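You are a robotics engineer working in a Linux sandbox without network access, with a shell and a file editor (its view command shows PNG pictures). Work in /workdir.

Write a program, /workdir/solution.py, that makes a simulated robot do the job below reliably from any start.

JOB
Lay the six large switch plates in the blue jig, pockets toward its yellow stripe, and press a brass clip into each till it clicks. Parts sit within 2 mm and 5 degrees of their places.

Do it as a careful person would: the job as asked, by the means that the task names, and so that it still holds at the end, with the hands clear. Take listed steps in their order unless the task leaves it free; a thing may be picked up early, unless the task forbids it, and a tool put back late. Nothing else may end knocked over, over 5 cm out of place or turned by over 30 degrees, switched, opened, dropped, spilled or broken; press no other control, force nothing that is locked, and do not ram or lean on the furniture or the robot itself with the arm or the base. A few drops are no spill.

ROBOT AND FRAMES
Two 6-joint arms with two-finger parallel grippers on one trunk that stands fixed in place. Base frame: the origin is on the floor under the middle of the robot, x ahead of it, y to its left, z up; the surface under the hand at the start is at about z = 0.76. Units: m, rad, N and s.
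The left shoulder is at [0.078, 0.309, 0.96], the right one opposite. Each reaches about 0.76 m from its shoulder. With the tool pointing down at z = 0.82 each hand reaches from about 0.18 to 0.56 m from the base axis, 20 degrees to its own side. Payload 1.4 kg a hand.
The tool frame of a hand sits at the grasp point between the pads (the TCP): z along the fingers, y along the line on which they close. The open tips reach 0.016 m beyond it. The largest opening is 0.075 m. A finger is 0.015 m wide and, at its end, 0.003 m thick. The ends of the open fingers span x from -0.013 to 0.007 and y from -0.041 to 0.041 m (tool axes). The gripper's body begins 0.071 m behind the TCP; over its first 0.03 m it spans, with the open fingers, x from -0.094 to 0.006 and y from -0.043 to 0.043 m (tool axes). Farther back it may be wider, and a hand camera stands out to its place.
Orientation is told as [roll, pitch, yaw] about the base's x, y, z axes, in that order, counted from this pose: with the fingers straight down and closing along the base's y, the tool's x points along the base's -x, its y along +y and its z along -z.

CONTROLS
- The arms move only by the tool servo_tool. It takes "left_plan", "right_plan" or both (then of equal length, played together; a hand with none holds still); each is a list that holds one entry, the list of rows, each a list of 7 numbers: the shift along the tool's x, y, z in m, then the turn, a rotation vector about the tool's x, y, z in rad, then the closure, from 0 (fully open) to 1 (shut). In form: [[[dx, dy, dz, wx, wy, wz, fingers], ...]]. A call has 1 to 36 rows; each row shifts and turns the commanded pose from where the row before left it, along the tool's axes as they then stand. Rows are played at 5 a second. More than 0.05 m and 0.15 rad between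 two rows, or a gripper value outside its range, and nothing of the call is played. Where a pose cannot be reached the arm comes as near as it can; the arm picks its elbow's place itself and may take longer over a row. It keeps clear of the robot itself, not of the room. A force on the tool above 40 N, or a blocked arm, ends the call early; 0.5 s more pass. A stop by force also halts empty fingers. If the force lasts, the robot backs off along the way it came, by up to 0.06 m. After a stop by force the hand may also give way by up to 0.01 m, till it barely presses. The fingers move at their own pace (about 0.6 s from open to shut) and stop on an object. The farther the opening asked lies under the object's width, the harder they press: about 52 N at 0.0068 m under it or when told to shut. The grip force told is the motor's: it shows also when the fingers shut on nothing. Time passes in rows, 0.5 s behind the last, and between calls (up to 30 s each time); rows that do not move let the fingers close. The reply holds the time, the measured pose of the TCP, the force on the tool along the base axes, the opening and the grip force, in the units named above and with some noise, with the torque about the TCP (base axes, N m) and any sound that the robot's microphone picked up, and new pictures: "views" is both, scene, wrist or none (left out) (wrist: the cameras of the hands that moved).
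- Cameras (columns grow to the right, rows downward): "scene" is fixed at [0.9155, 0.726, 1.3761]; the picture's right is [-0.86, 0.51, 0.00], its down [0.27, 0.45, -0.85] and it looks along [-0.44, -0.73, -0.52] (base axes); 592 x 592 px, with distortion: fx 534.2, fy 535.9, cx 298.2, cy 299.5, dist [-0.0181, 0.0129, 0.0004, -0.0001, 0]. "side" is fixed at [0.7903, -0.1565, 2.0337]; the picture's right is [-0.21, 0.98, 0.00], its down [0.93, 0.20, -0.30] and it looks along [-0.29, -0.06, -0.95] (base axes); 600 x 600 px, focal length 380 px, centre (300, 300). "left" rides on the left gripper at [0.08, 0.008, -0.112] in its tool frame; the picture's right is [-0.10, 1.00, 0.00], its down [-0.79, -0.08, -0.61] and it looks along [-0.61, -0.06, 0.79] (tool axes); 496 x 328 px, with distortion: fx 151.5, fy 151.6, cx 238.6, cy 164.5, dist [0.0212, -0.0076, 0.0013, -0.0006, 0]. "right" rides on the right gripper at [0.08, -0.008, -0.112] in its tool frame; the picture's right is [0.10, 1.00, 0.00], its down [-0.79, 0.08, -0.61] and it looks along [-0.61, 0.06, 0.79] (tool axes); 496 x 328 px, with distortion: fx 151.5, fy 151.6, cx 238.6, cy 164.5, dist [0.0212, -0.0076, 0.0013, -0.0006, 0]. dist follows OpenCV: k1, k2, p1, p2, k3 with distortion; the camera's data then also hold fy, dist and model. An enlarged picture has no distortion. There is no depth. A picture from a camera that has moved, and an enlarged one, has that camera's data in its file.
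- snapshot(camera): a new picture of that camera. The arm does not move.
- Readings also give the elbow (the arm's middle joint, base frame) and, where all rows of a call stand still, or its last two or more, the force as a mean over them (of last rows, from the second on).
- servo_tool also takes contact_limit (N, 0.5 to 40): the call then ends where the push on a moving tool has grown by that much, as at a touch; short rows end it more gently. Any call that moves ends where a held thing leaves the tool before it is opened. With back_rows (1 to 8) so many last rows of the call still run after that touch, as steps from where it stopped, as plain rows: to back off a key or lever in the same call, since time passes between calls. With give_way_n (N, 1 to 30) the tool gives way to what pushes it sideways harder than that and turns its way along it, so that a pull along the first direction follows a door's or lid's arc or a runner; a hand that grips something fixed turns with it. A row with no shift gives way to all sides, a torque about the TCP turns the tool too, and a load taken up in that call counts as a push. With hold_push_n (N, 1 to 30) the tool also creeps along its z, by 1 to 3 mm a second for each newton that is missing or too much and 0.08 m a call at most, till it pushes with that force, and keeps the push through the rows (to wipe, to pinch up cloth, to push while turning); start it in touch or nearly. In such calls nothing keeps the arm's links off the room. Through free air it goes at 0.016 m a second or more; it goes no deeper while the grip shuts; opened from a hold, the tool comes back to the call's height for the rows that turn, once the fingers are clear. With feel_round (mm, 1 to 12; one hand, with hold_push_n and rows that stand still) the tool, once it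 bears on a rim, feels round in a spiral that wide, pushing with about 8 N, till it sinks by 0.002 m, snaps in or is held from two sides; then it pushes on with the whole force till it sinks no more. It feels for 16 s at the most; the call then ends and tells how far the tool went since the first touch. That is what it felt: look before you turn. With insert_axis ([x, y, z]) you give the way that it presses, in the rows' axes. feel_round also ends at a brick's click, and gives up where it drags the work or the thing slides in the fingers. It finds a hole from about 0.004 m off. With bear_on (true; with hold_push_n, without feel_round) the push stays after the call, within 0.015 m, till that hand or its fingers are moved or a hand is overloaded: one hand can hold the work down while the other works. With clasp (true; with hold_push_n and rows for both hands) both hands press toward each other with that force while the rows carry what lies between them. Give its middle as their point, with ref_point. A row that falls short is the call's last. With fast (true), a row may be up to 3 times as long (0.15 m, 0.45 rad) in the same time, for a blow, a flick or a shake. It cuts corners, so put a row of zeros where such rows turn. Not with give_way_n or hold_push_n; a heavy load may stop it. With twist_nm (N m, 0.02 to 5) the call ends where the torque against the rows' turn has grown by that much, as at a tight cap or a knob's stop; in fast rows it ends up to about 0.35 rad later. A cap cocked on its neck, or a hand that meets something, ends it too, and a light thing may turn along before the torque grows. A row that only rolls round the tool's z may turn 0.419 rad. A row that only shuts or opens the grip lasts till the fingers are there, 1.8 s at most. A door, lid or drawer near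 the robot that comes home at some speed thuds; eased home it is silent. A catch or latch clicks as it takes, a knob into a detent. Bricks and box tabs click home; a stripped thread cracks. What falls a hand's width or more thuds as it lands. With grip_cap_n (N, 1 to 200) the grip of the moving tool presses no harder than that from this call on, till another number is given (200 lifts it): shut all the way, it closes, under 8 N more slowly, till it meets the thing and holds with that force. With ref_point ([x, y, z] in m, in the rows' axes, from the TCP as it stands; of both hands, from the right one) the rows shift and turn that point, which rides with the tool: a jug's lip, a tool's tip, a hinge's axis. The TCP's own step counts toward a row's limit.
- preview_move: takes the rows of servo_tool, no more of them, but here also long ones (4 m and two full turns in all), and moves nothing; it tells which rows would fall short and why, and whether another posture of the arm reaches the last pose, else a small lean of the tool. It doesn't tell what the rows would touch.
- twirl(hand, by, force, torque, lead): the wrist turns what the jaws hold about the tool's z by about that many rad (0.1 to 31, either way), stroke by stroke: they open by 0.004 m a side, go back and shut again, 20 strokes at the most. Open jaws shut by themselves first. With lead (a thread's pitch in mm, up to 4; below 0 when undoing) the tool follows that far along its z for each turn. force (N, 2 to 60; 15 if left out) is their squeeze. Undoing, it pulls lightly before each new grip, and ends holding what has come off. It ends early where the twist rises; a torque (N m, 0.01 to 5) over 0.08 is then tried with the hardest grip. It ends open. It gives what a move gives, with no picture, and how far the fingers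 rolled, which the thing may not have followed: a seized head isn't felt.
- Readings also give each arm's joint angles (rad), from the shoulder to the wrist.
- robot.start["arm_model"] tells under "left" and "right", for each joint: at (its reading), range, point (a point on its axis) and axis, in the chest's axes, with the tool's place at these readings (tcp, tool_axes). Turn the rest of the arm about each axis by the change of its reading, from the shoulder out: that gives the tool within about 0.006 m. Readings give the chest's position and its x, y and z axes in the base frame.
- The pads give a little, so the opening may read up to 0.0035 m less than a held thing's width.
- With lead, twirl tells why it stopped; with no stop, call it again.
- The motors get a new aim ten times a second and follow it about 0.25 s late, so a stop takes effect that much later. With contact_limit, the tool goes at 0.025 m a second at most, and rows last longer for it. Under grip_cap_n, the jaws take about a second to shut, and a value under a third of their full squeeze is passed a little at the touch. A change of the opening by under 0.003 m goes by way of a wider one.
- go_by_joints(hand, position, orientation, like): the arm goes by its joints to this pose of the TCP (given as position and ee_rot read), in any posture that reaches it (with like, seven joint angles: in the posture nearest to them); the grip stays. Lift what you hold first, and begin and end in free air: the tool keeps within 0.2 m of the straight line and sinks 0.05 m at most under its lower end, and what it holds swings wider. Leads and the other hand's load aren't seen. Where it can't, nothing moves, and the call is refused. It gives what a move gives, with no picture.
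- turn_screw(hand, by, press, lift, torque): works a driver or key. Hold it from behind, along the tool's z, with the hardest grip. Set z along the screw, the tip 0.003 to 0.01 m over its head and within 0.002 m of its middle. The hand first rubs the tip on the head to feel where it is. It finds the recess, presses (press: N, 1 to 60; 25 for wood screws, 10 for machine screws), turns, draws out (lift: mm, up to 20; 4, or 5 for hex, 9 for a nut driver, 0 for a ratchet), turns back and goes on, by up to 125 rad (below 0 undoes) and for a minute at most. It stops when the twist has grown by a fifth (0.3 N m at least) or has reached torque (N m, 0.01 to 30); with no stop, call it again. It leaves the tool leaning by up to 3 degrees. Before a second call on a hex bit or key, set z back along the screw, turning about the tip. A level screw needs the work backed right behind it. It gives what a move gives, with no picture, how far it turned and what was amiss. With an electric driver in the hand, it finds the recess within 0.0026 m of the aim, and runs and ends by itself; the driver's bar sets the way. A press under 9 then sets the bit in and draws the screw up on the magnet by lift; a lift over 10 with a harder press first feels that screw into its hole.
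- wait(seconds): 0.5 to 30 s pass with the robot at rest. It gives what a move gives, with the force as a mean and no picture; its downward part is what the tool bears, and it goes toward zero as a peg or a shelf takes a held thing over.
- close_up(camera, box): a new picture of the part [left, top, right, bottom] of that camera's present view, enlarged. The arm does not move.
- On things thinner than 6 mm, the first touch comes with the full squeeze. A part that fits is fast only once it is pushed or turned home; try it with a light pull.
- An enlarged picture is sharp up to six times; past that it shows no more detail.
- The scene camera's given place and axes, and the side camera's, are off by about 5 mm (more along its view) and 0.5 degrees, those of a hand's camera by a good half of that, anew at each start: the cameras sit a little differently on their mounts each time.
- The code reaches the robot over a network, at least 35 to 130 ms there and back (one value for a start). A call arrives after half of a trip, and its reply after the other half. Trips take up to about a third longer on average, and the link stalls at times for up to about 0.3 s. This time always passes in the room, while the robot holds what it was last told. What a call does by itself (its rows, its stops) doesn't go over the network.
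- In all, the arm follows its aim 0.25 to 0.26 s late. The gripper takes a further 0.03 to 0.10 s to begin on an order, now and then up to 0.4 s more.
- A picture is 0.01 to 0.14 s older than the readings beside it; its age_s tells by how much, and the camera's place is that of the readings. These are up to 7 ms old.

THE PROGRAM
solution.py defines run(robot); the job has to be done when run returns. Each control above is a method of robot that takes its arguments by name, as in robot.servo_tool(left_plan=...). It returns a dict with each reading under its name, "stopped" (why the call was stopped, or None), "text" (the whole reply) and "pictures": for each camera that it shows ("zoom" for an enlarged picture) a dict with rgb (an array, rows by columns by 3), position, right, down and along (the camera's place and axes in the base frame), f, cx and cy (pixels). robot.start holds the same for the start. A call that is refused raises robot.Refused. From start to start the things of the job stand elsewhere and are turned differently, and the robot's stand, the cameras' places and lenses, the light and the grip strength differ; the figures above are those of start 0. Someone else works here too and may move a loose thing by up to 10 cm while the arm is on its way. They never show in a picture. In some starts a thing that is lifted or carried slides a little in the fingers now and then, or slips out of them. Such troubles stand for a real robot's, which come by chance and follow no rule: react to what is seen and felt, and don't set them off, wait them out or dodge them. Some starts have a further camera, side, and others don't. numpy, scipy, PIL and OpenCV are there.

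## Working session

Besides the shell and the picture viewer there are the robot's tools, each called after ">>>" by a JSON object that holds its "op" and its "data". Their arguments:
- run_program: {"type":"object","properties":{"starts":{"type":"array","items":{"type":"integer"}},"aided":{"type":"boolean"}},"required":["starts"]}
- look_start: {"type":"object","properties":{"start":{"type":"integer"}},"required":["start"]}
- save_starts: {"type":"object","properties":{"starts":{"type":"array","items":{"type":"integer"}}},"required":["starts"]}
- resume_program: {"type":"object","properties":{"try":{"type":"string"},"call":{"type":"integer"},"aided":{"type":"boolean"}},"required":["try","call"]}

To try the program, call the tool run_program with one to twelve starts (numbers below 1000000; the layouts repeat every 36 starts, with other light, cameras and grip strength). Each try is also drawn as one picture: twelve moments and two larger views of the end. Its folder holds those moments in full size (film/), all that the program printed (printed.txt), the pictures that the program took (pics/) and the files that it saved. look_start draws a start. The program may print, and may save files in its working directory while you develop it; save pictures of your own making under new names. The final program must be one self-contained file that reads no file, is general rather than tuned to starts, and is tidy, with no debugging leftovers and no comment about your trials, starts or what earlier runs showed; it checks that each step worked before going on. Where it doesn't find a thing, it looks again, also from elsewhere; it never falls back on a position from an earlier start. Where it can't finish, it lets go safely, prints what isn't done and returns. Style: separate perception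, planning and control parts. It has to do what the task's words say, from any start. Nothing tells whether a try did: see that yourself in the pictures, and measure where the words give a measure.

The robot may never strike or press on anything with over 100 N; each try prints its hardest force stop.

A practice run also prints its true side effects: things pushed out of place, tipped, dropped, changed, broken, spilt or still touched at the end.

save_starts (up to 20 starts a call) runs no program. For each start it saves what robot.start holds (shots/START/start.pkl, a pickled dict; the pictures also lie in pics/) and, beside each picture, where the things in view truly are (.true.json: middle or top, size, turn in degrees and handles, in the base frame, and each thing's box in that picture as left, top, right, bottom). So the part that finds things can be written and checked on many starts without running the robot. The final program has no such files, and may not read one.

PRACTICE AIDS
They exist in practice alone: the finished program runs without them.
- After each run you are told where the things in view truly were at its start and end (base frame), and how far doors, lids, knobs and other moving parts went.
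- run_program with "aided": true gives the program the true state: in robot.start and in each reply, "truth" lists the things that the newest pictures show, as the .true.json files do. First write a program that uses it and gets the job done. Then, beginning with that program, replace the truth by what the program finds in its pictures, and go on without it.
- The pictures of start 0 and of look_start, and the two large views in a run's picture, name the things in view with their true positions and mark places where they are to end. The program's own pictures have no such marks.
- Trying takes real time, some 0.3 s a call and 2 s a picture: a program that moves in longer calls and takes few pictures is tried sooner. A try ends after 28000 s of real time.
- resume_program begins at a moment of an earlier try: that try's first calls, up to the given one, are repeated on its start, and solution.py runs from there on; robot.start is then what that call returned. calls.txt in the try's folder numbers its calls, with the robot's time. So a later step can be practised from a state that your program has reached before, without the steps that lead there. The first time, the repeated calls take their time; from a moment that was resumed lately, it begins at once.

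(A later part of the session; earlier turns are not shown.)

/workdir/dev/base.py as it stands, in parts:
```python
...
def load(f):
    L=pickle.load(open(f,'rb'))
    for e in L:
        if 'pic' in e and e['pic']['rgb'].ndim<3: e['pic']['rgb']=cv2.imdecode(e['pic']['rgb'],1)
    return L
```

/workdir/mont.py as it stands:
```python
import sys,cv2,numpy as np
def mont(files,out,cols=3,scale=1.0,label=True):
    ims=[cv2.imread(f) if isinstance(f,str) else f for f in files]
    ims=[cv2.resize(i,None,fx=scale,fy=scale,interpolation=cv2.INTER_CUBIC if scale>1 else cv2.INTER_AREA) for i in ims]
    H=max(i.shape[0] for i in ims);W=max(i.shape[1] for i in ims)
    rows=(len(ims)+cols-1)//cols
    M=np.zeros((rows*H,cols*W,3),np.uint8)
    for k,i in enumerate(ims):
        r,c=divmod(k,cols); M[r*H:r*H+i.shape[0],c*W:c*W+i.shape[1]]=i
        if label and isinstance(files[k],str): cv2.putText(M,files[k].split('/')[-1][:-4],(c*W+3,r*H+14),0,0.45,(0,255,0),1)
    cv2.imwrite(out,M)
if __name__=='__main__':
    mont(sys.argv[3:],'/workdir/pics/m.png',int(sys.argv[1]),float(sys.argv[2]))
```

>>> {"op": "run_program", "data": {"starts": [2,7]}}

```text
start 2: the program ran to its end; ended at 252 s after 187 calls; force stops 0; side effects: none; picture: runs/009_start2/film.png
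truly, at the start (base frame, m): large switch plate middle [0.554, -0.145, 0.765], turned -128.0 degrees; large switch plate middle [0.481, -0.341, 0.765], turned 20.0 degrees; large switch plate middle [0.576, -0.392, 0.765], turned -147.0 degrees; large switch plate middle [0.634, -0.205, 0.765], turned -123.0 degrees; large switch plate middle [0.524, -0.479, 0.765], turned -125.0 degrees; large switch plate middle [0.531, -0.236, 0.765], turned 52.0 degrees; brass contact clip middle [0.51, -0.08, 0.766], turned -23.0 degrees; brass contact clip middle [0.553, 0.333, 0.766], turned -25.0 degrees; brass contact clip middle [0.54, 0.17, 0.766], turned 167.0 degrees; brass contact clip middle [0.504, -0.026, 0.766], turned 87.0 degrees; brass contact clip middle [0.664, 0.167, 0.766], turned -122.0 degrees; brass contact clip middle [0.714, 0.104, 0.766], turned -10.0 degrees; contact clip middle [0.56, -0.058, 0.765], turned 129.0 degrees; contact clip middle [0.566, -0.046, 0.765], turned 108.0 degrees; contact clip middle [0.577, -0.06, 0.765], turned 106.0 degrees; contact clip middle [0.563, -0.03, 0.765], turned -134.0 degrees
truly, at the end (base frame, m): large switch plate middle [0.554, -0.145, 0.765], turned -128.0 degrees; large switch plate middle [0.481, -0.341, 0.765], turned 20.0 degrees; large switch plate middle [0.576, -0.392, 0.765], turned -147.0 degrees; large switch plate middle [0.634, -0.205, 0.765], turned -123.0 degrees; large switch plate middle [0.524, -0.479, 0.765], turned -125.0 degrees; large switch plate middle [0.531, -0.236, 0.765], turned 52.0 degrees; brass contact clip middle [0.51, -0.08, 0.766], turned -23.0 degrees; brass contact clip middle [0.553, 0.333, 0.766], turned -25.0 degrees; brass contact clip middle [0.54, 0.17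, 0.766], turned 167.0 degrees; brass contact clip middle [0.504, -0.026, 0.766], turned 87.0 degrees; brass contact clip middle [0.664, 0.167, 0.766], turned -122.0 degrees; brass contact clip middle [0.714, 0.104, 0.766], turned -10.0 degrees; contact clip middle [0.56, -0.058, 0.765], turned 129.0 degrees; contact clip middle [0.563, -0.03, 0.765], turned -134.0 degrees; contact clip middle [0.566, -0.046, 0.765], turned 108.0 degrees; contact clip middle [0.577, -0.06, 0.765], turned 106.0 degrees
[ 0.0691  0.8103 -0.3021 -0.532   0.4291 -0.0571]
[ 0.1601  0.7719 -0.2961 -0.4758 -0.     -0.8601]

start 7: the program ran to its end; ended at 257 s after 187 calls; force stops 0; side effects: none; picture: runs/009_start7/film.png
truly, at the start (base frame, m): large switch plate middle [0.617, -0.157, 0.765], turned -72.0 degrees; large switch plate middle [0.491, -0.298, 0.765], turned 17.0 degrees; large switch plate middle [0.61, -0.52, 0.765], turned -119.0 degrees; large switch plate middle [0.54, -0.141, 0.765], turned -161.0 degrees; large switch plate middle [0.62, -0.388, 0.765], turned -125.0 degrees; large switch plate middle [0.492, -0.41, 0.765], turned 161.0 degrees; brass contact clip middle [0.573, 0.308, 0.766], turned 95.0 degrees; brass contact clip middle [0.368, 0.17, 0.766], turned 115.0 degrees; brass contact clip middle [0.491, 0.16, 0.766], turned 146.0 degrees; brass contact clip middle [0.541, 0.111, 0.766], turned 125.0 degrees; brass contact clip middle [0.62, 0.23, 0.766], turned 84.0 degrees; brass contact clip middle [0.559, 0.243, 0.766], turned 146.0 degrees
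truly, at the end (base frame, m): large switch plate middle [0.617, -0.157, 0.765], turned -72.0 degrees; large switch plate middle [0.491, -0.298, 0.765], turned 17.0 degrees; large switch plate middle [0.61, -0.52, 0.765], turned -119.0 degrees; large switch plate middle [0.54, -0.141, 0.765], turned -161.0 degrees; large switch plate middle [0.62, -0.388, 0.765], turned -125.0 degrees; large switch plate middle [0.492, -0.41, 0.765], turned 161.0 degrees; brass contact clip middle [0.573, 0.308, 0.766], turned 95.0 degrees; brass contact clip middle [0.368, 0.17, 0.766], turned 115.0 degrees; brass contact clip middle [0.491, 0.16, 0.766], turned 146.0 degrees; brass contact clip middle [0.541, 0.111, 0.766], turned 125.0 degrees; brass contact clip middle [0.62, 0.23, 0.766], turned 84.0 degrees; brass contact clip middle [0.559, 0.243, 0.766], turned 146.0 degrees; contact clip middle [0.56, -0.008, 0.765], turned 129.0 degrees; contact clip middle [0.566, 0.004, 0.765], turned 108.0 degrees; contact clip middle [0.563, 0.02, 0.765], turned -134.0 degrees; contact clip middle [0.577, -0.01, 0.765], turned 106.0 degrees
[ 0.1034  0.8157 -0.3358 -0.5006  0.334  -0.0631]
[ 0.1601  0.7719 -0.2961 -0.4758 -0.     -0.8601]
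```

```bash
cd /workdir; python3 dev/a8.py
```

```text
2 0 0.9: -0.1+-1.5 | 1.2: 0.1+-1.3 | 1.5: -0.5+-2.0 | 1.8: 0.1+-1.5 | 2.1: -0.1+-1.8 | 2.5: -0.3+-1.1
2 1 0.9: -0.2+-1.3 | 1.2: 0.0+-1.4 | 1.5: 0.7+-1.6 | 1.8: 1.4+-2.9 | 2.1: 1.9+-2.9 | 2.5: 4.9+-3.6
2 2 0.9: -0.2+-2.7 | 1.2: 3.4+-2.4 | 1.5: 2.6+-2.5 | 1.8: 3.4+-2.5 | 2.1: 3.1+-3.1 | 2.5: 3.9+-4.0
2 3 0.9: 0.3+-2.3 | 1.2: 0.6+-3.2 | 1.5: 0.4+-3.1 | 1.8: 2.6+-3.4 | 2.1: 1.2+-2.8 | 2.5: 2.2+-4.5
2 4 0.9: -0.3+-1.2 | 1.2: 0.6+-1.5 | 1.5: 0.6+-1.4 | 1.8: 1.8+-2.1 | 2.1: 1.6+-1.4 | 2.5: 2.8+-1.8
2 5 0.9: 0.5+-1.0 | 1.2: 1.3+-2.2 | 1.5: 2.2+-1.9 | 1.8: 2.8+-1.8 | 2.1: 4.0+-1.9 | 2.5: 6.2+-1.8
1 8 [1.2 6.2 2.9 1.7 2.3 1.4] [1.2 0.6 2.7]
1 12 [1.9 7.2 3.3 3.3 2.4 1.3] [1.5 0.9 2.5]
1 18 [1.4 6.5 1.9 3.4 2.2 2. ] [1.4 0.9 2.3]
2 8 [ 1.6 10.2  3.4  2.7  1.2  1.3] [0.9 0.6 3.5]
2 12 [2.  6.7 6.7 1.7 2.3 3.3] [1.4 1.  2.4]
2 18 [1.4 6.8 2.7 3.1 2.6 1.7] [0.8 0.4 2. ]
7 0 0.9: 0.2+-1.1 | 1.2: 0.1+-0.9 | 1.5: -0.2+-0.9 | 1.8: -0.4+-1.6 | 2.1: 0.5+-1.1 | 2.5: -0.8+-1.0
7 1 0.9: 0.1+-1.2 | 1.2: -0.2+-1.2 | 1.5: 0.8+-1.3 | 1.8: 2.0+-2.4 | 2.1: 2.1+-2.6 | 2.5: 5.5+-3.5
7 2 0.9: 1.7+-2.7 | 1.2: 0.5+-2.2 | 1.5: 1.3+-2.5 | 1.8: 2.1+-3.7 | 2.1: 2.8+-4.0 | 2.5: 3.3+-3.2
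7 3 0.9: 1.5+-2.6 | 1.2: -0.2+-2.9 | 1.5: 1.8+-4.0 | 1.8: 1.1+-2.3 | 2.1: 2.4+-2.8 | 2.5: 2.7+-3.6
7 4 0.9: 0.3+-1.6 | 1.2: -0.3+-1.5 | 1.5: 0.3+-0.8 | 1.8: 0.6+-1.5 | 2.1: 1.4+-2.1 | 2.5: 2.4+-1.7
7 5 0.9: 0.7+-1.7 | 1.2: 0.7+-2.1 | 1.5: 2.3+-2.0 | 1.8: 3.7+-2.2 | 2.1: 3.6+-2.4 | 2.5: 3.5+-2.3
1 8 [3.3 6.4 4.1 1.7 3.4 1.4] [0.9 1.6 3.1]
1 12 [2.4 4.7 3.2 2.3 3.6 1.2] [0.7 0.6 1.5]
1 18 [3.4 4.7 2.9 4.2 3.4 2.9] [0.8 1.6 1.9]
2 8 [2.9 6.7 2.8 2.1 4.2 2.4] [1.  1.  2.9]
2 12 [2.2 5.4 3.  3.3 2.8 2.6] [1.1 1.1 2.5]
2 18 [3.8 3.  5.1 3.3 3.8 5.3] [1.  1.3 1.7]
```

View /workdir/pics/m.png

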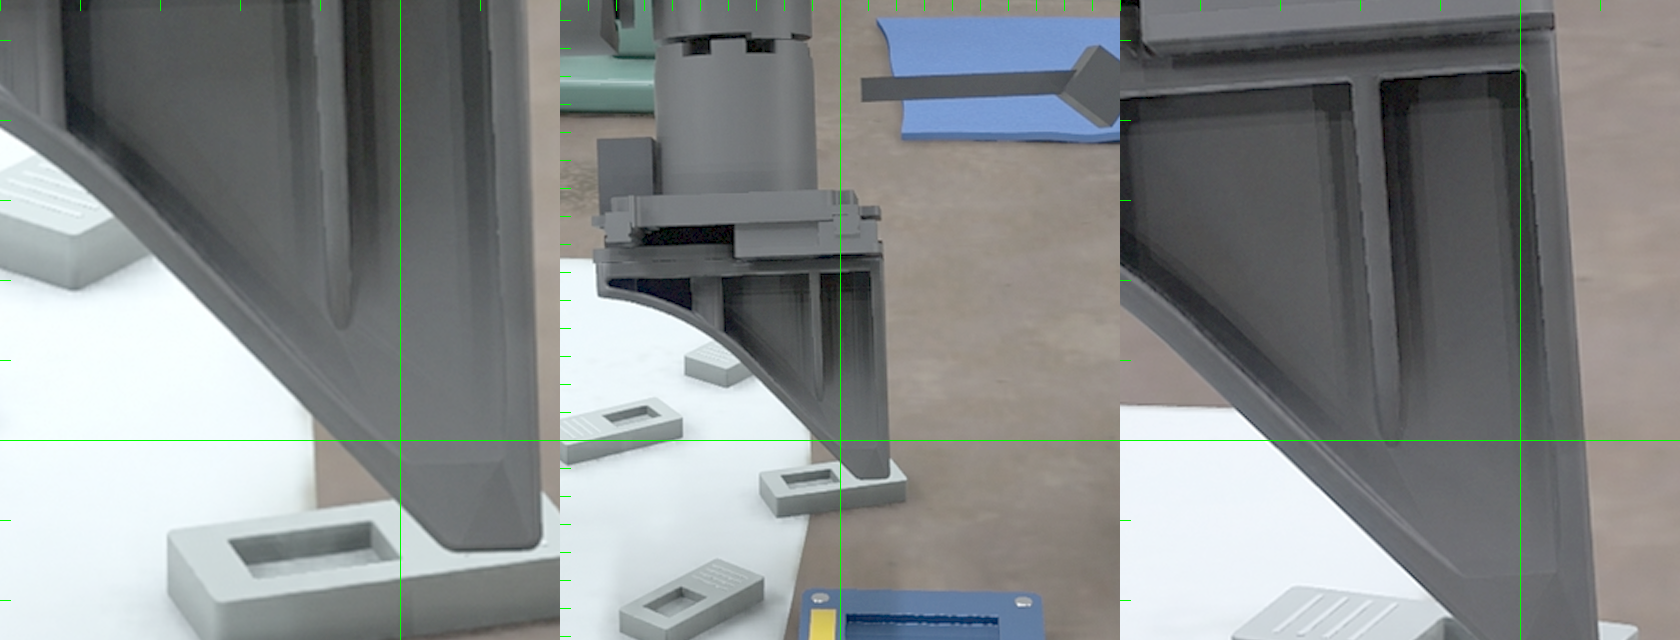

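```bash
cd /workdir; python3 -c "
exec(open('dev/fitlib.py').read())
L=load(f'runs/009_start7/log.pkl')
S=[e['pic']['rgb'][...,::-1] for e in L if e['tag']=='survey']
F=[e['pic']['rgb'][...,::-1] for e in L if e['tag']=='fing']
W=[e['pic']['rgb'][...,::-1] for e in L if e['tag']=='fingwide']
X=[cv2.resize(e['pic']['rgb'][...,::-1],(328,328),interpolation=cv2.INTER_AREA) for e in L if e['tag']=='fixed']
mont([S[0],S[6],S[7],F[0],F[5],F[9],W[4],W[5],X[0]],'pics/m.png',3,1)
"
```

```text
(no output)
```

View /workdir/pics/m.png

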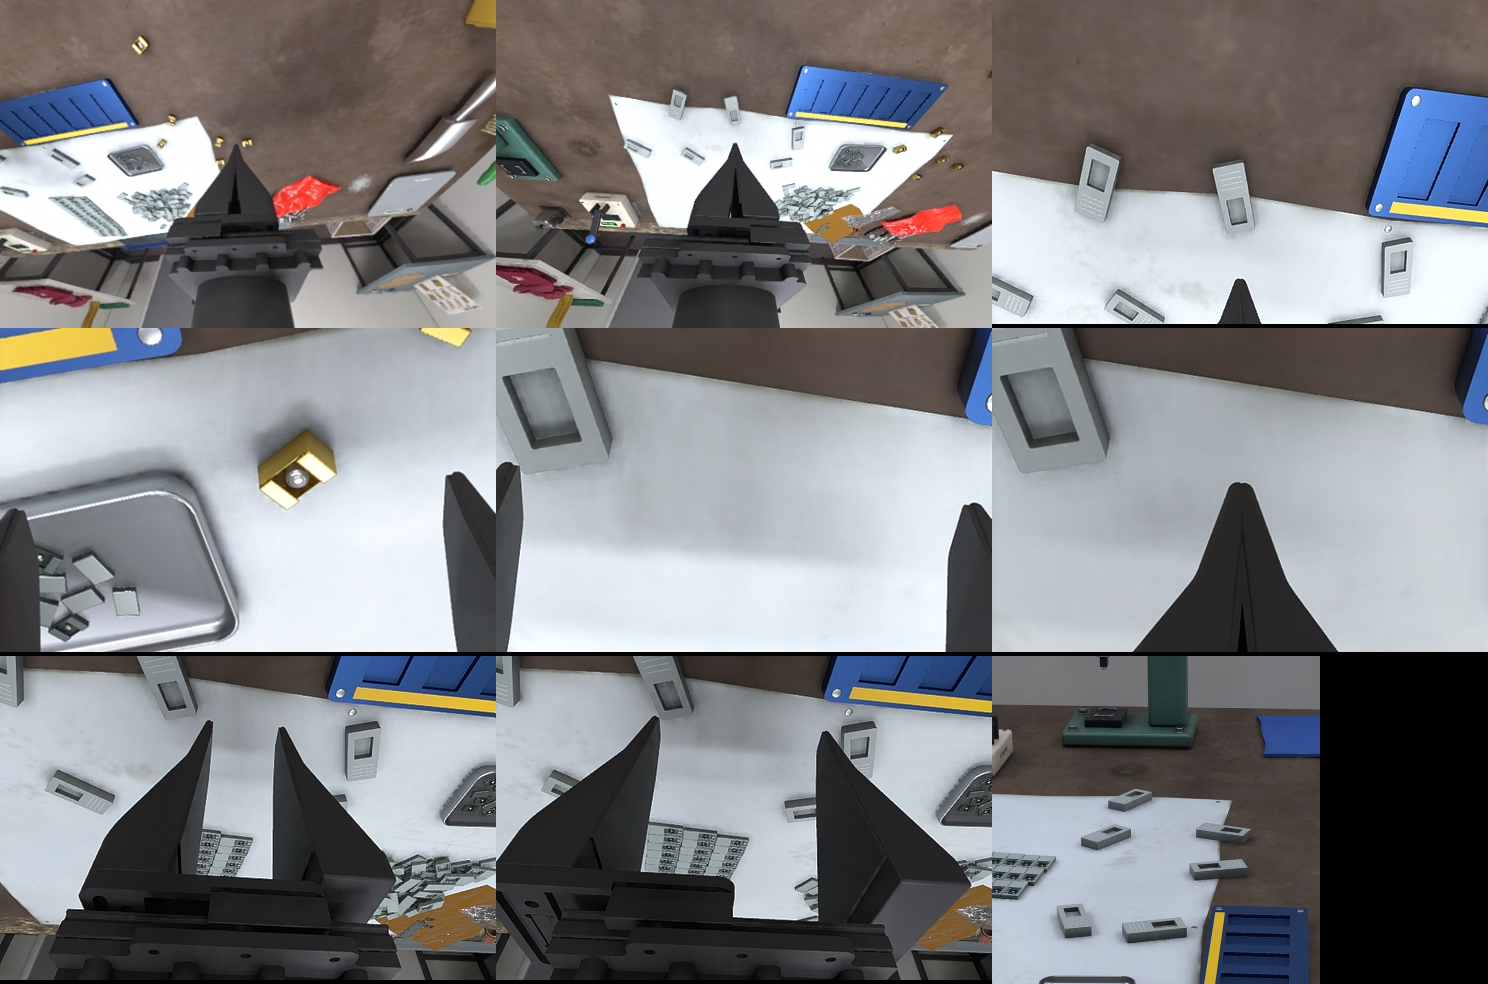

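```bash
cd /workdir; ls; ls dev runs; cat dev/base.py; cat dev/fitlib.py
```

```text
dev
kin0.py
mont.py
pics
runs
shots
solution.py
start0
dev:
a1.py
a2.py
a3.py
a4.py
a5.py
a6.py
a7.py
a8.py
base.py
cal0.pkl
cal11.pkl
cal17.pkl
cal5.pkl
e1.py
e2.py
e3.py
fitlib.py
jigfits.pkl
jigfits2.pkl
objfits.pkl

runs:
002_start1
004_start0
005_start0
005_start1
006_start0
006_start11
006_start17
006_start5
007_start2
007_start7
008_start2
008_start7
009_start2
009_start7
import numpy as np, cv2, pickle, time
from scipy.spatial.transform import Rotation as Rot
np.set_printoptions(precision=4,suppress=True,linewidth=170)
R0=np.diag([-1.,1,-1])
def toolR(rpy): return Rot.from_euler('xyz',rpy).as_matrix()@R0
def rotm(w): return cv2.Rodrigues(np.asarray(w,float))[0]
def rotv(R): return Rot.from_matrix(R).as_rotvec()
def Rx(a): c,s=np.cos(a),np.sin(a); return np.array([[1,0,0],[0,c,-s],[0,s,c]])
def Ry(a): c,s=np.cos(a),np.sin(a); return np.array([[c,0,s],[0,1,0],[-s,0,c]])
def Rz(a): c,s=np.cos(a),np.sin(a); return np.array([[c,-s,0],[s,c,0],[0,0,1]])
# canonical joints: base yaw, shoulder, elbow, wrist pitch, wrist roll(x), spin(z); zero = upper arm up, tool down
def fk(q,side):
    p=np.array([0.06,0.3*side,0.96]);R=Rz(q[0]);p=p+R@[0.02,0,0]
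    R=R@Ry(q[1]);p=p+R@[0,0,0.264]
    R=R@Ry(q[2]);p=p+R@[0.245,0,0.06]
    R=R@Ry(q[3]);p=p+R@[0,0,-0.074]
    R=R@Rx(q[4])@Rz(q[5]);p=p+R@[-0.044,0,-0.1663]
    return p,R@R0
def ik(p,R,side):
    B=R@R0; w=p-B@[-0.044,0,-0.1663]-[0.06,0.3*side,0.96]
    q0=np.arctan2(w[1],w[0]); M=Rz(-q0)@B
    pitch=np.arctan2(M[0,2],M[2,2]); q4=-np.arcsin(M[1,2]); q5=np.arctan2(M[1,0],M[1,1])
    r=np.hypot(w[0],w[1])-0.02+0.074*np.sin(pitch); z=w[2]+0.074*np.cos(pitch)
    a,b=0.264,np.hypot(0.245,0.06); c=(r*r+z*z-a*a-b*b)/(2*a*b)
    if c>1: return None
    e=np.arccos(c); q1=np.arctan2(r,z)-np.arctan2(b*np.sin(e),a+b*np.cos(e)); q2=e-np.arctan2(0.245,0.06)
    return np.array([q0,q1,q2,pitch-q1-q2,q4,q5])
def canon(j,side):
    return np.array([-side*j[0],j[1],j[3]-np.pi/2,j[4]-np.pi/2,side*(j[5]-np.pi/2),side*j[6]])
SIDE={'left':1,'right':-1}
class Rig:
    def __init__(s,robot):
        s.r=robot; st=robot.start; s.last=st; s.log=[]
        s.cmd={h:(np.array(st[h+'_position']),toolR(st[h+'_ee_rot'])) for h in SIDE}; s.g={h:0. for h in SIDE}
    def pose(s,h): return np.array(s.last[h+'_position']),toolR(s.last[h+'_ee_rot'])
    def path(s,h,poses,g=None,hold=0,tag='',**kw):
        if g is not None: s.g[h]=g
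        p0,Ra=s.cmd[h]; rows=[]
        for p,Rb in poses:
            rows.append([*(Ra.T@(p-p0)),*rotv(Ra.T@Rb),s.g[h]]); p0,Ra=p,Rb
        rows+=[[0,0,0,0,0,0,s.g[h]]]*hold
        kw[h+'_plan']=[[[float(x) for x in r] for r in rows]]
        r=s.r.servo_tool(**kw); s.cmd[h]=(p0,Ra); s.last=r
        s.log.append(dict(tag=tag,h=h,cmd=s.cmd[h],r={k:v for k,v in r.items() if k not in('pictures',)}))
        return r
    def move(s,h,p,Rb,g=None,step=0.035,**kw):
        p0,Ra=s.cmd[h]; p=np.array(p,float); w=rotv(Ra.T@Rb)
        n=max(int(np.ceil(max(np.linalg.norm(p-p0)/step,np.linalg.norm(w)/0.14))),1)
        return s.path(h,[(p0+(p-p0)*(i+1)/n,Ra@rotm(w*(i+1)/n)) for i in range(n)],g,**kw)
    def zoom(s,cam,box,tag=''):
        r=s.r.close_up(camera=cam,box=[float(b) for b in box]); z=r['pictures']['zoom']
        s.log.append(dict(tag=tag,cam=cam,pic=z,r={k:v for k,v in s.last.items() if k!='pictures'})); return z
    def snap(s,cam,tag=''):
        r=s.r.snapshot(camera=cam); z=r['pictures'][cam]
        s.log.append(dict(tag=tag,cam=cam,pic=z,r={k:v for k,v in s.last.items() if k!='pictures'})); return z
    def save(s): pickle.dump(s.log,open('log.pkl','wb'))
def proj(c,p):
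    d=np.array(p)-c['position']; z=d@c['along']
    return np.stack([c['cx']+c['f']*(d@c['right'])/z, c['cy']+c['f']*(d@c['down'])/z],-1)
def load(f):
    L=pickle.load(open(f,'rb'))
    for e in L:
        if 'pic' in e and e['pic']['rgb'].ndim<3: e['pic']['rgb']=cv2.imdecode(e['pic']['rgb'],1)
    return L
exec(open('/workdir/dev/base.py').read())
from scipy.optimize import least_squares
import sys; sys.path.insert(0,'/workdir')
from mont import mont
def T(R,p):
    M=np.eye(4);M[:3,:3]=R;M[:3,3]=p;return M
def camT(c): 
    U,_,V=np.linalg.svd(np.stack([c['right'],c['down'],c['along']],1)); return T(U@V,c['position'])
def inv(M): return np.linalg.inv(M)
def app(M,P): return P@M[:3,:3].T+M[:3,3]
def pix(c,Pc): return Pc[...,:2]/Pc[...,2:]*c['f']+[c['cx'],c['cy']]
def seg(a,b,step,trim=0.0):
    a,b=np.array(a,float),np.array(b,float); L=np.linalg.norm(b-a); d=(b-a)/L; a=a+d*trim;b=b-d*trim
    n=step; t=np.linspace(0,1,n+1)[:,None]; P=a+(b-a)*t
    return np.stack([P[:-1],P[1:]],1)
def rect(x0,x1,y0,y1,z,nx,ny,trim):
    # edges with outward normals
    return [(seg([x1,y0,z],[x1,y1,z],ny,trim),[1,0,0]),(seg([x1,y1,z],[x0,y1,z],nx,trim),[0,1,0]),(seg([x0,y1,z],[x0,y0,z],ny,trim),[-1,0,0]),(seg([x0,y0,z],[x1,y0,z],nx,trim),[0,-1,0])]
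def profiles(img,U,R,m=7):
    d=U[:,1]-U[:,0]; n=np.stack([d[:,1],-d[:,0]],1); n/=np.linalg.norm(n,axis=1,keepdims=True)+1e-9
    t=(np.arange(m)+.5)/m; s=np.arange(-R,R+1)
    X=U[:,0,None,None,:]+d[:,None,None,:]*t[None,:,None,None]+n[:,None,None,:]*s[None,None,:,None]
    X=(X.reshape(len(U)*m,len(s),2)+PIXOFF).astype(np.float32)
    v=cv2.remap(img,X[...,0],X[...,1],cv2.INTER_LINEAR,borderMode=cv2.BORDER_REPLICATE).reshape(len(U),m,len(s),-1).mean(1)
    return v,n
PIXOFF=-0.5
def match(c,img,M,E,R,sig,mask=None):
    U=pix(c,app(M,E)); v,n=profiles(img,U,R+1)
    g=np.linalg.norm(v[:,2:]-v[:,:-2],axis=2); s=np.arange(-R,R+1)
    pk=np.zeros_like(g,bool); pk[:,1:-1]=(g[:,1:-1]>=g[:,2:])&(g[:,1:-1]>g[:,:-2])
    k=np.argmax(pk*np.sqrt(g)*np.exp(-s**2/2/sig**2),1).clip(1,2*R-1); i=np.arange(len(g))
    a,b,d=g[i,k-1],g[i,k],g[i,k+1]; off=s[k]+np.clip(0.5*(a-d)/(a-2*b+d-1e-9),-.5,.5)
    mid=U.mean(1); H,W=img.shape[:2]
    w=np.clip(b/0.04,0,1)**2*(U.min(1)>2).all(1)*(U.max(1)<[W-2,H-2]).all(1)*pk[i,k]
    if mask is not None:
        for e in (0,1):
            q=np.clip(U[:,e],0,[W-1,H-1]).astype(int); w=w*(mask[q[:,1],q[:,0]]==0)
    return mid+n*off[:,None],n,w
def bump(M,x): return M@T(rotm(x[3:]),x[:3])
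def prep(c): return cv2.GaussianBlur(np.sqrt(c['rgb'].astype(np.float32)/255),(0,0),0.7)
def fitpose(c,M,model,sigs=(12,8,5,3,2,1.5,1.5),mask=None,prior=None):
    img=prep(c)
    for sig in sigs:
        E,vis=model(inv(M)[:3,3])
        tg,n,w=match(c,img,M,E,int(2*sig+2),sig,mask); w=w*vis; mid=E.mean(1); M0=M
        def res(x):
            r=((pix(c,app(bump(M0,x),mid))-tg)*n).sum(1)*np.sqrt(w)
            return np.r_[r,x[:3]/0.03,x[3:]/0.1]
        x=least_squares(res,np.zeros(6),loss='cauchy',f_scale=max(sig/3,0.3),x_scale=[1e-3]*3+[1e-2]*3,max_nfev=15).x; M=bump(M,x)
    r=((pix(c,app(M,mid))-tg)*n).sum(1)
    return M,(w*(abs(r)<0.7)).sum()/max((w>0).sum(),1),(tg,n,w)
def draw(c,M,model,k=2):
    im=cv2.resize(c['rgb'][...,::-1],None,fx=k,fy=k,interpolation=cv2.INTER_CUBIC); E,vis=model(inv(M)[:3,3])
    U=pix(c,app(M,E[vis>0]))
    for a,b in U:
        m=(a+b)/2; cv2.line(im,tuple(((a*.7+b*.3)*k*16-8).astype(int)),tuple(((a*.3+b*.7)*k*16-8).astype(int)),(0,0,255),1,cv2.LINE_AA,4)
    return im
def build(groups):
    E=np.concatenate([g[0] for g in groups]); vis=np.concatenate([np.broadcast_to(g[1],len(g[0])) for g in groups]).astype(float); return E,vis
def facing(e,n,eye,th=0.08):
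    d=eye-e.mean(1); return d@np.array(n,float)/np.linalg.norm(d,axis=1)>th
JIG=dict(hx=0.045,hy=0.1375,H=0.012,pitch=0.042,sw=0.013,s0=-0.0285,s1=0.0285,dep=0.004,t0=0.032,t1=0.041,ty=0.120)
def jig_model(p,slots=True):
    def f(eye):
        G=[]
        for e,n in rect(-p['hx'],p['hx'],-p['hy'],p['hy'],0,6,20,0.006): G.append((e,1))
        for e,n in rect(-p['hx'],p['hx'],-p['hy'],p['hy'],-p['H'],6,20,0.006): G.append((e,facing(e,n,eye,0.2)))
        for e,n in rect(p['t0'],p['t1'],-p['ty'],p['ty'],0,1,20,0.001): G.append((e,1))
        for i in range(6):
            y=(i-2.5)*p['pitch']
            for e,n in rect(p['s0'],p['s1'],y-p['sw'],y+p['sw'],0,4,2,0.002): G.append((e,facing(e,-np.array(n),eye,0.3)*slots))
            for e,n in rect(p['s0'],p['s1'],y-p['sw'],y+p['sw'],-p['dep'],4,2,0.004): G.append((e,facing(e,-np.array(n),eye,0.4)*slots))
        return build(G)
    return f
def rays(c,u,v): 
    return c['along']+np.outer((u-c['cx'])/c['f'],c['right'])+np.outer((v-c['cy'])/c['f'],c['down'])
def ground(c,u,v,z):
    d=rays(c,u,v); return c['position']+d*((z-c['position'][2])/d[:,2:])
def fingermask(c):
    hsv=cv2.cvtColor(c['rgb'],cv2.COLOR_RGB2HSV); m=((hsv[...,1]<60)&(hsv[...,2]<110)).astype(np.uint8)
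    return cv2.dilate(cv2.morphologyEx(m,cv2.MORPH_OPEN,np.ones((3,3))),np.ones((5,5)))
def fitshape(views,mk,P,keys,iters=3,sig=1.2):
    """views: list of dict(c,M,mask). Gauss-Newton over shape with poses eliminated."""
    P=dict(P)
    for it in range(iters):
        Hs=np.zeros((len(keys),)*2); gs=np.zeros(len(keys)); rr=[]
        for v in views:
            c=v['c']; v['M'],v['q'],(tg,n,w)=fitpose(c,v['M'],mk(P),sigs=(sig*1.3,sig),mask=v.get('mask')); M=v['M']; eye=inv(M)[:3,3]
            def res(PP,x): return ((pix(c,app(bump(M,x),mk(PP)(eye)[0].mean(1)))-tg)*n).sum(1)
            r=res(P,np.zeros(6)); W=w/(1+(r/0.4)**2); rr+=list(r[w>0.5])
            A=np.stack([(res(P,np.eye(6)[k]*1e-5)-r)/1e-5 for k in range(6)],1); B=np.stack([(res(dict(P,**{k:P[k]+1e-5}),np.zeros(6))-r)/1e-5 for k in keys],1)
            A,B,r=A*np.sqrt(W)[:,None],B*np.sqrt(W)[:,None],r*np.sqrt(W); Pi=np.linalg.pinv(A)
            B=B-A@(Pi@B); r=r-A@(Pi@r); Hs+=B.T@B; gs+=B.T@r
        d=-np.linalg.solve(Hs+np.eye(len(keys))*1e5,gs)
        for k,x in zip(keys,d): P[k]+=x
        print({k:round(P[k]*1e3,2) for k in P},'mad',round(np.median(np.abs(rr)),3))
    return P
PL=dict(hx=0.028,hy=0.0125,H=0.010,bx=0.0275,by=0.0123,p0=-0.0014,p1=0.0207,py=0.0071,dep=0.005)
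def plate_model(p):
    def f(eye):
        G=[];z=p['H']
        for e,n in rect(-p['hx'],p['hx'],-p['hy'],p['hy'],z,8,4,0.002): G.append((e,1))
        for e,n in rect(-p['bx'],p['bx'],-p['by'],p['by'],0,8,4,0.002): G.append((e,facing(e,n,eye,0.15)))
        for e,n in rect(p['p0'],p['p1'],-p['py'],p['py'],z,4,3,0.001): G.append((e,1))
        for e,n in rect(p['p0'],p['p1'],-p['py'],p['py'],z-p['dep'],4,3,0.001):
            m=e.mean(1); t=m+(eye-m)*(p['dep']/(eye[2]-m[:,2:]))
            G.append((e,facing(e,-np.array(n),eye,0.2)*(t[:,0]>p['p0']+.001)*(t[:,0]<p['p1']-.001)*(abs(t[:,1])<p['py']-.001)))
        return build(G)
    return f
CL=dict(hx=0.0105,hy=0.0065,H=0.012,fx=0.005,tx=0.0105,ty=0.0065)
def clip_model(p):
    def f(eye):
        G=[];z=p['H']
        for s in(1,-1):
            a,b=sorted((s*p['fx'],s*p['tx']))
            for e,n in rect(a,b,-p['ty'],p['ty'],z,2,4,0.0006): G.append((e,1))
        for e,n in rect(-p['hx'],p['hx'],-p['hy'],p['hy'],0,6,4,0.001): G.append((e,facing(e,n,eye,0.1)))
        for sx in(1,-1):
            for sy in(1,-1):
                e=seg([sx*p['hx'],sy*p['hy'],0],[sx*p['hx'],sy*p['hy'],z-0.001],3,0.001)
                G.append((e,facing(e,[sx,0,0],eye,0.1)|facing(e,[0,sy,0],eye,0.1)))
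        return build(G)
    return f
def search(c,ctr,model,yaws,rad=0.03,step=0.001,zs=(0.76,)):
    img=cv2.GaussianBlur(prep(c),(0,0),1.5); gx=cv2.Sobel(img,-1,1,0)/8; gy=cv2.Sobel(img,-1,0,1)/8
    a,b,d=(gx*gx).sum(2),(gx*gy).sum(2),(gy*gy).sum(2); nrm=a+d+0.006**2; F=np.dstack([(a-d)/nrm,2*b/nrm]); F=cv2.GaussianBlur(F,(0,0),1.5)
    Ci=inv(camT(c)); best=(-1,None); g=np.arange(-rad,rad,step); D=np.stack(np.meshgrid(g,g,[0]),-1).reshape(-1,3)
    for z in zs:
      for y in yaws:
        W=T(Rz(y),[ctr[0],ctr[1],z]); E,vis=model(inv(Ci@W)[:3,3]); E=app(W,E[vis>0]); U=pix(c,app(Ci,E)); t=U[:,1]-U[:,0]; th=np.arctan2(t[:,1],t[:,0])*2+np.pi
        X=pix(c,app(Ci,E.mean(1)[None]+D[:,None])).astype(np.float32)-.5; v=cv2.remap(F,X[...,0],X[...,1],1)
        sc=(v[...,0]*np.cos(th)+v[...,1]*np.sin(th)).mean(1); k=sc.argmax()
        if sc[k]>best[0]: best=(sc[k],Ci@T(Rz(y),np.r_[ctr[:2],z]+D[k]))
    return best
```

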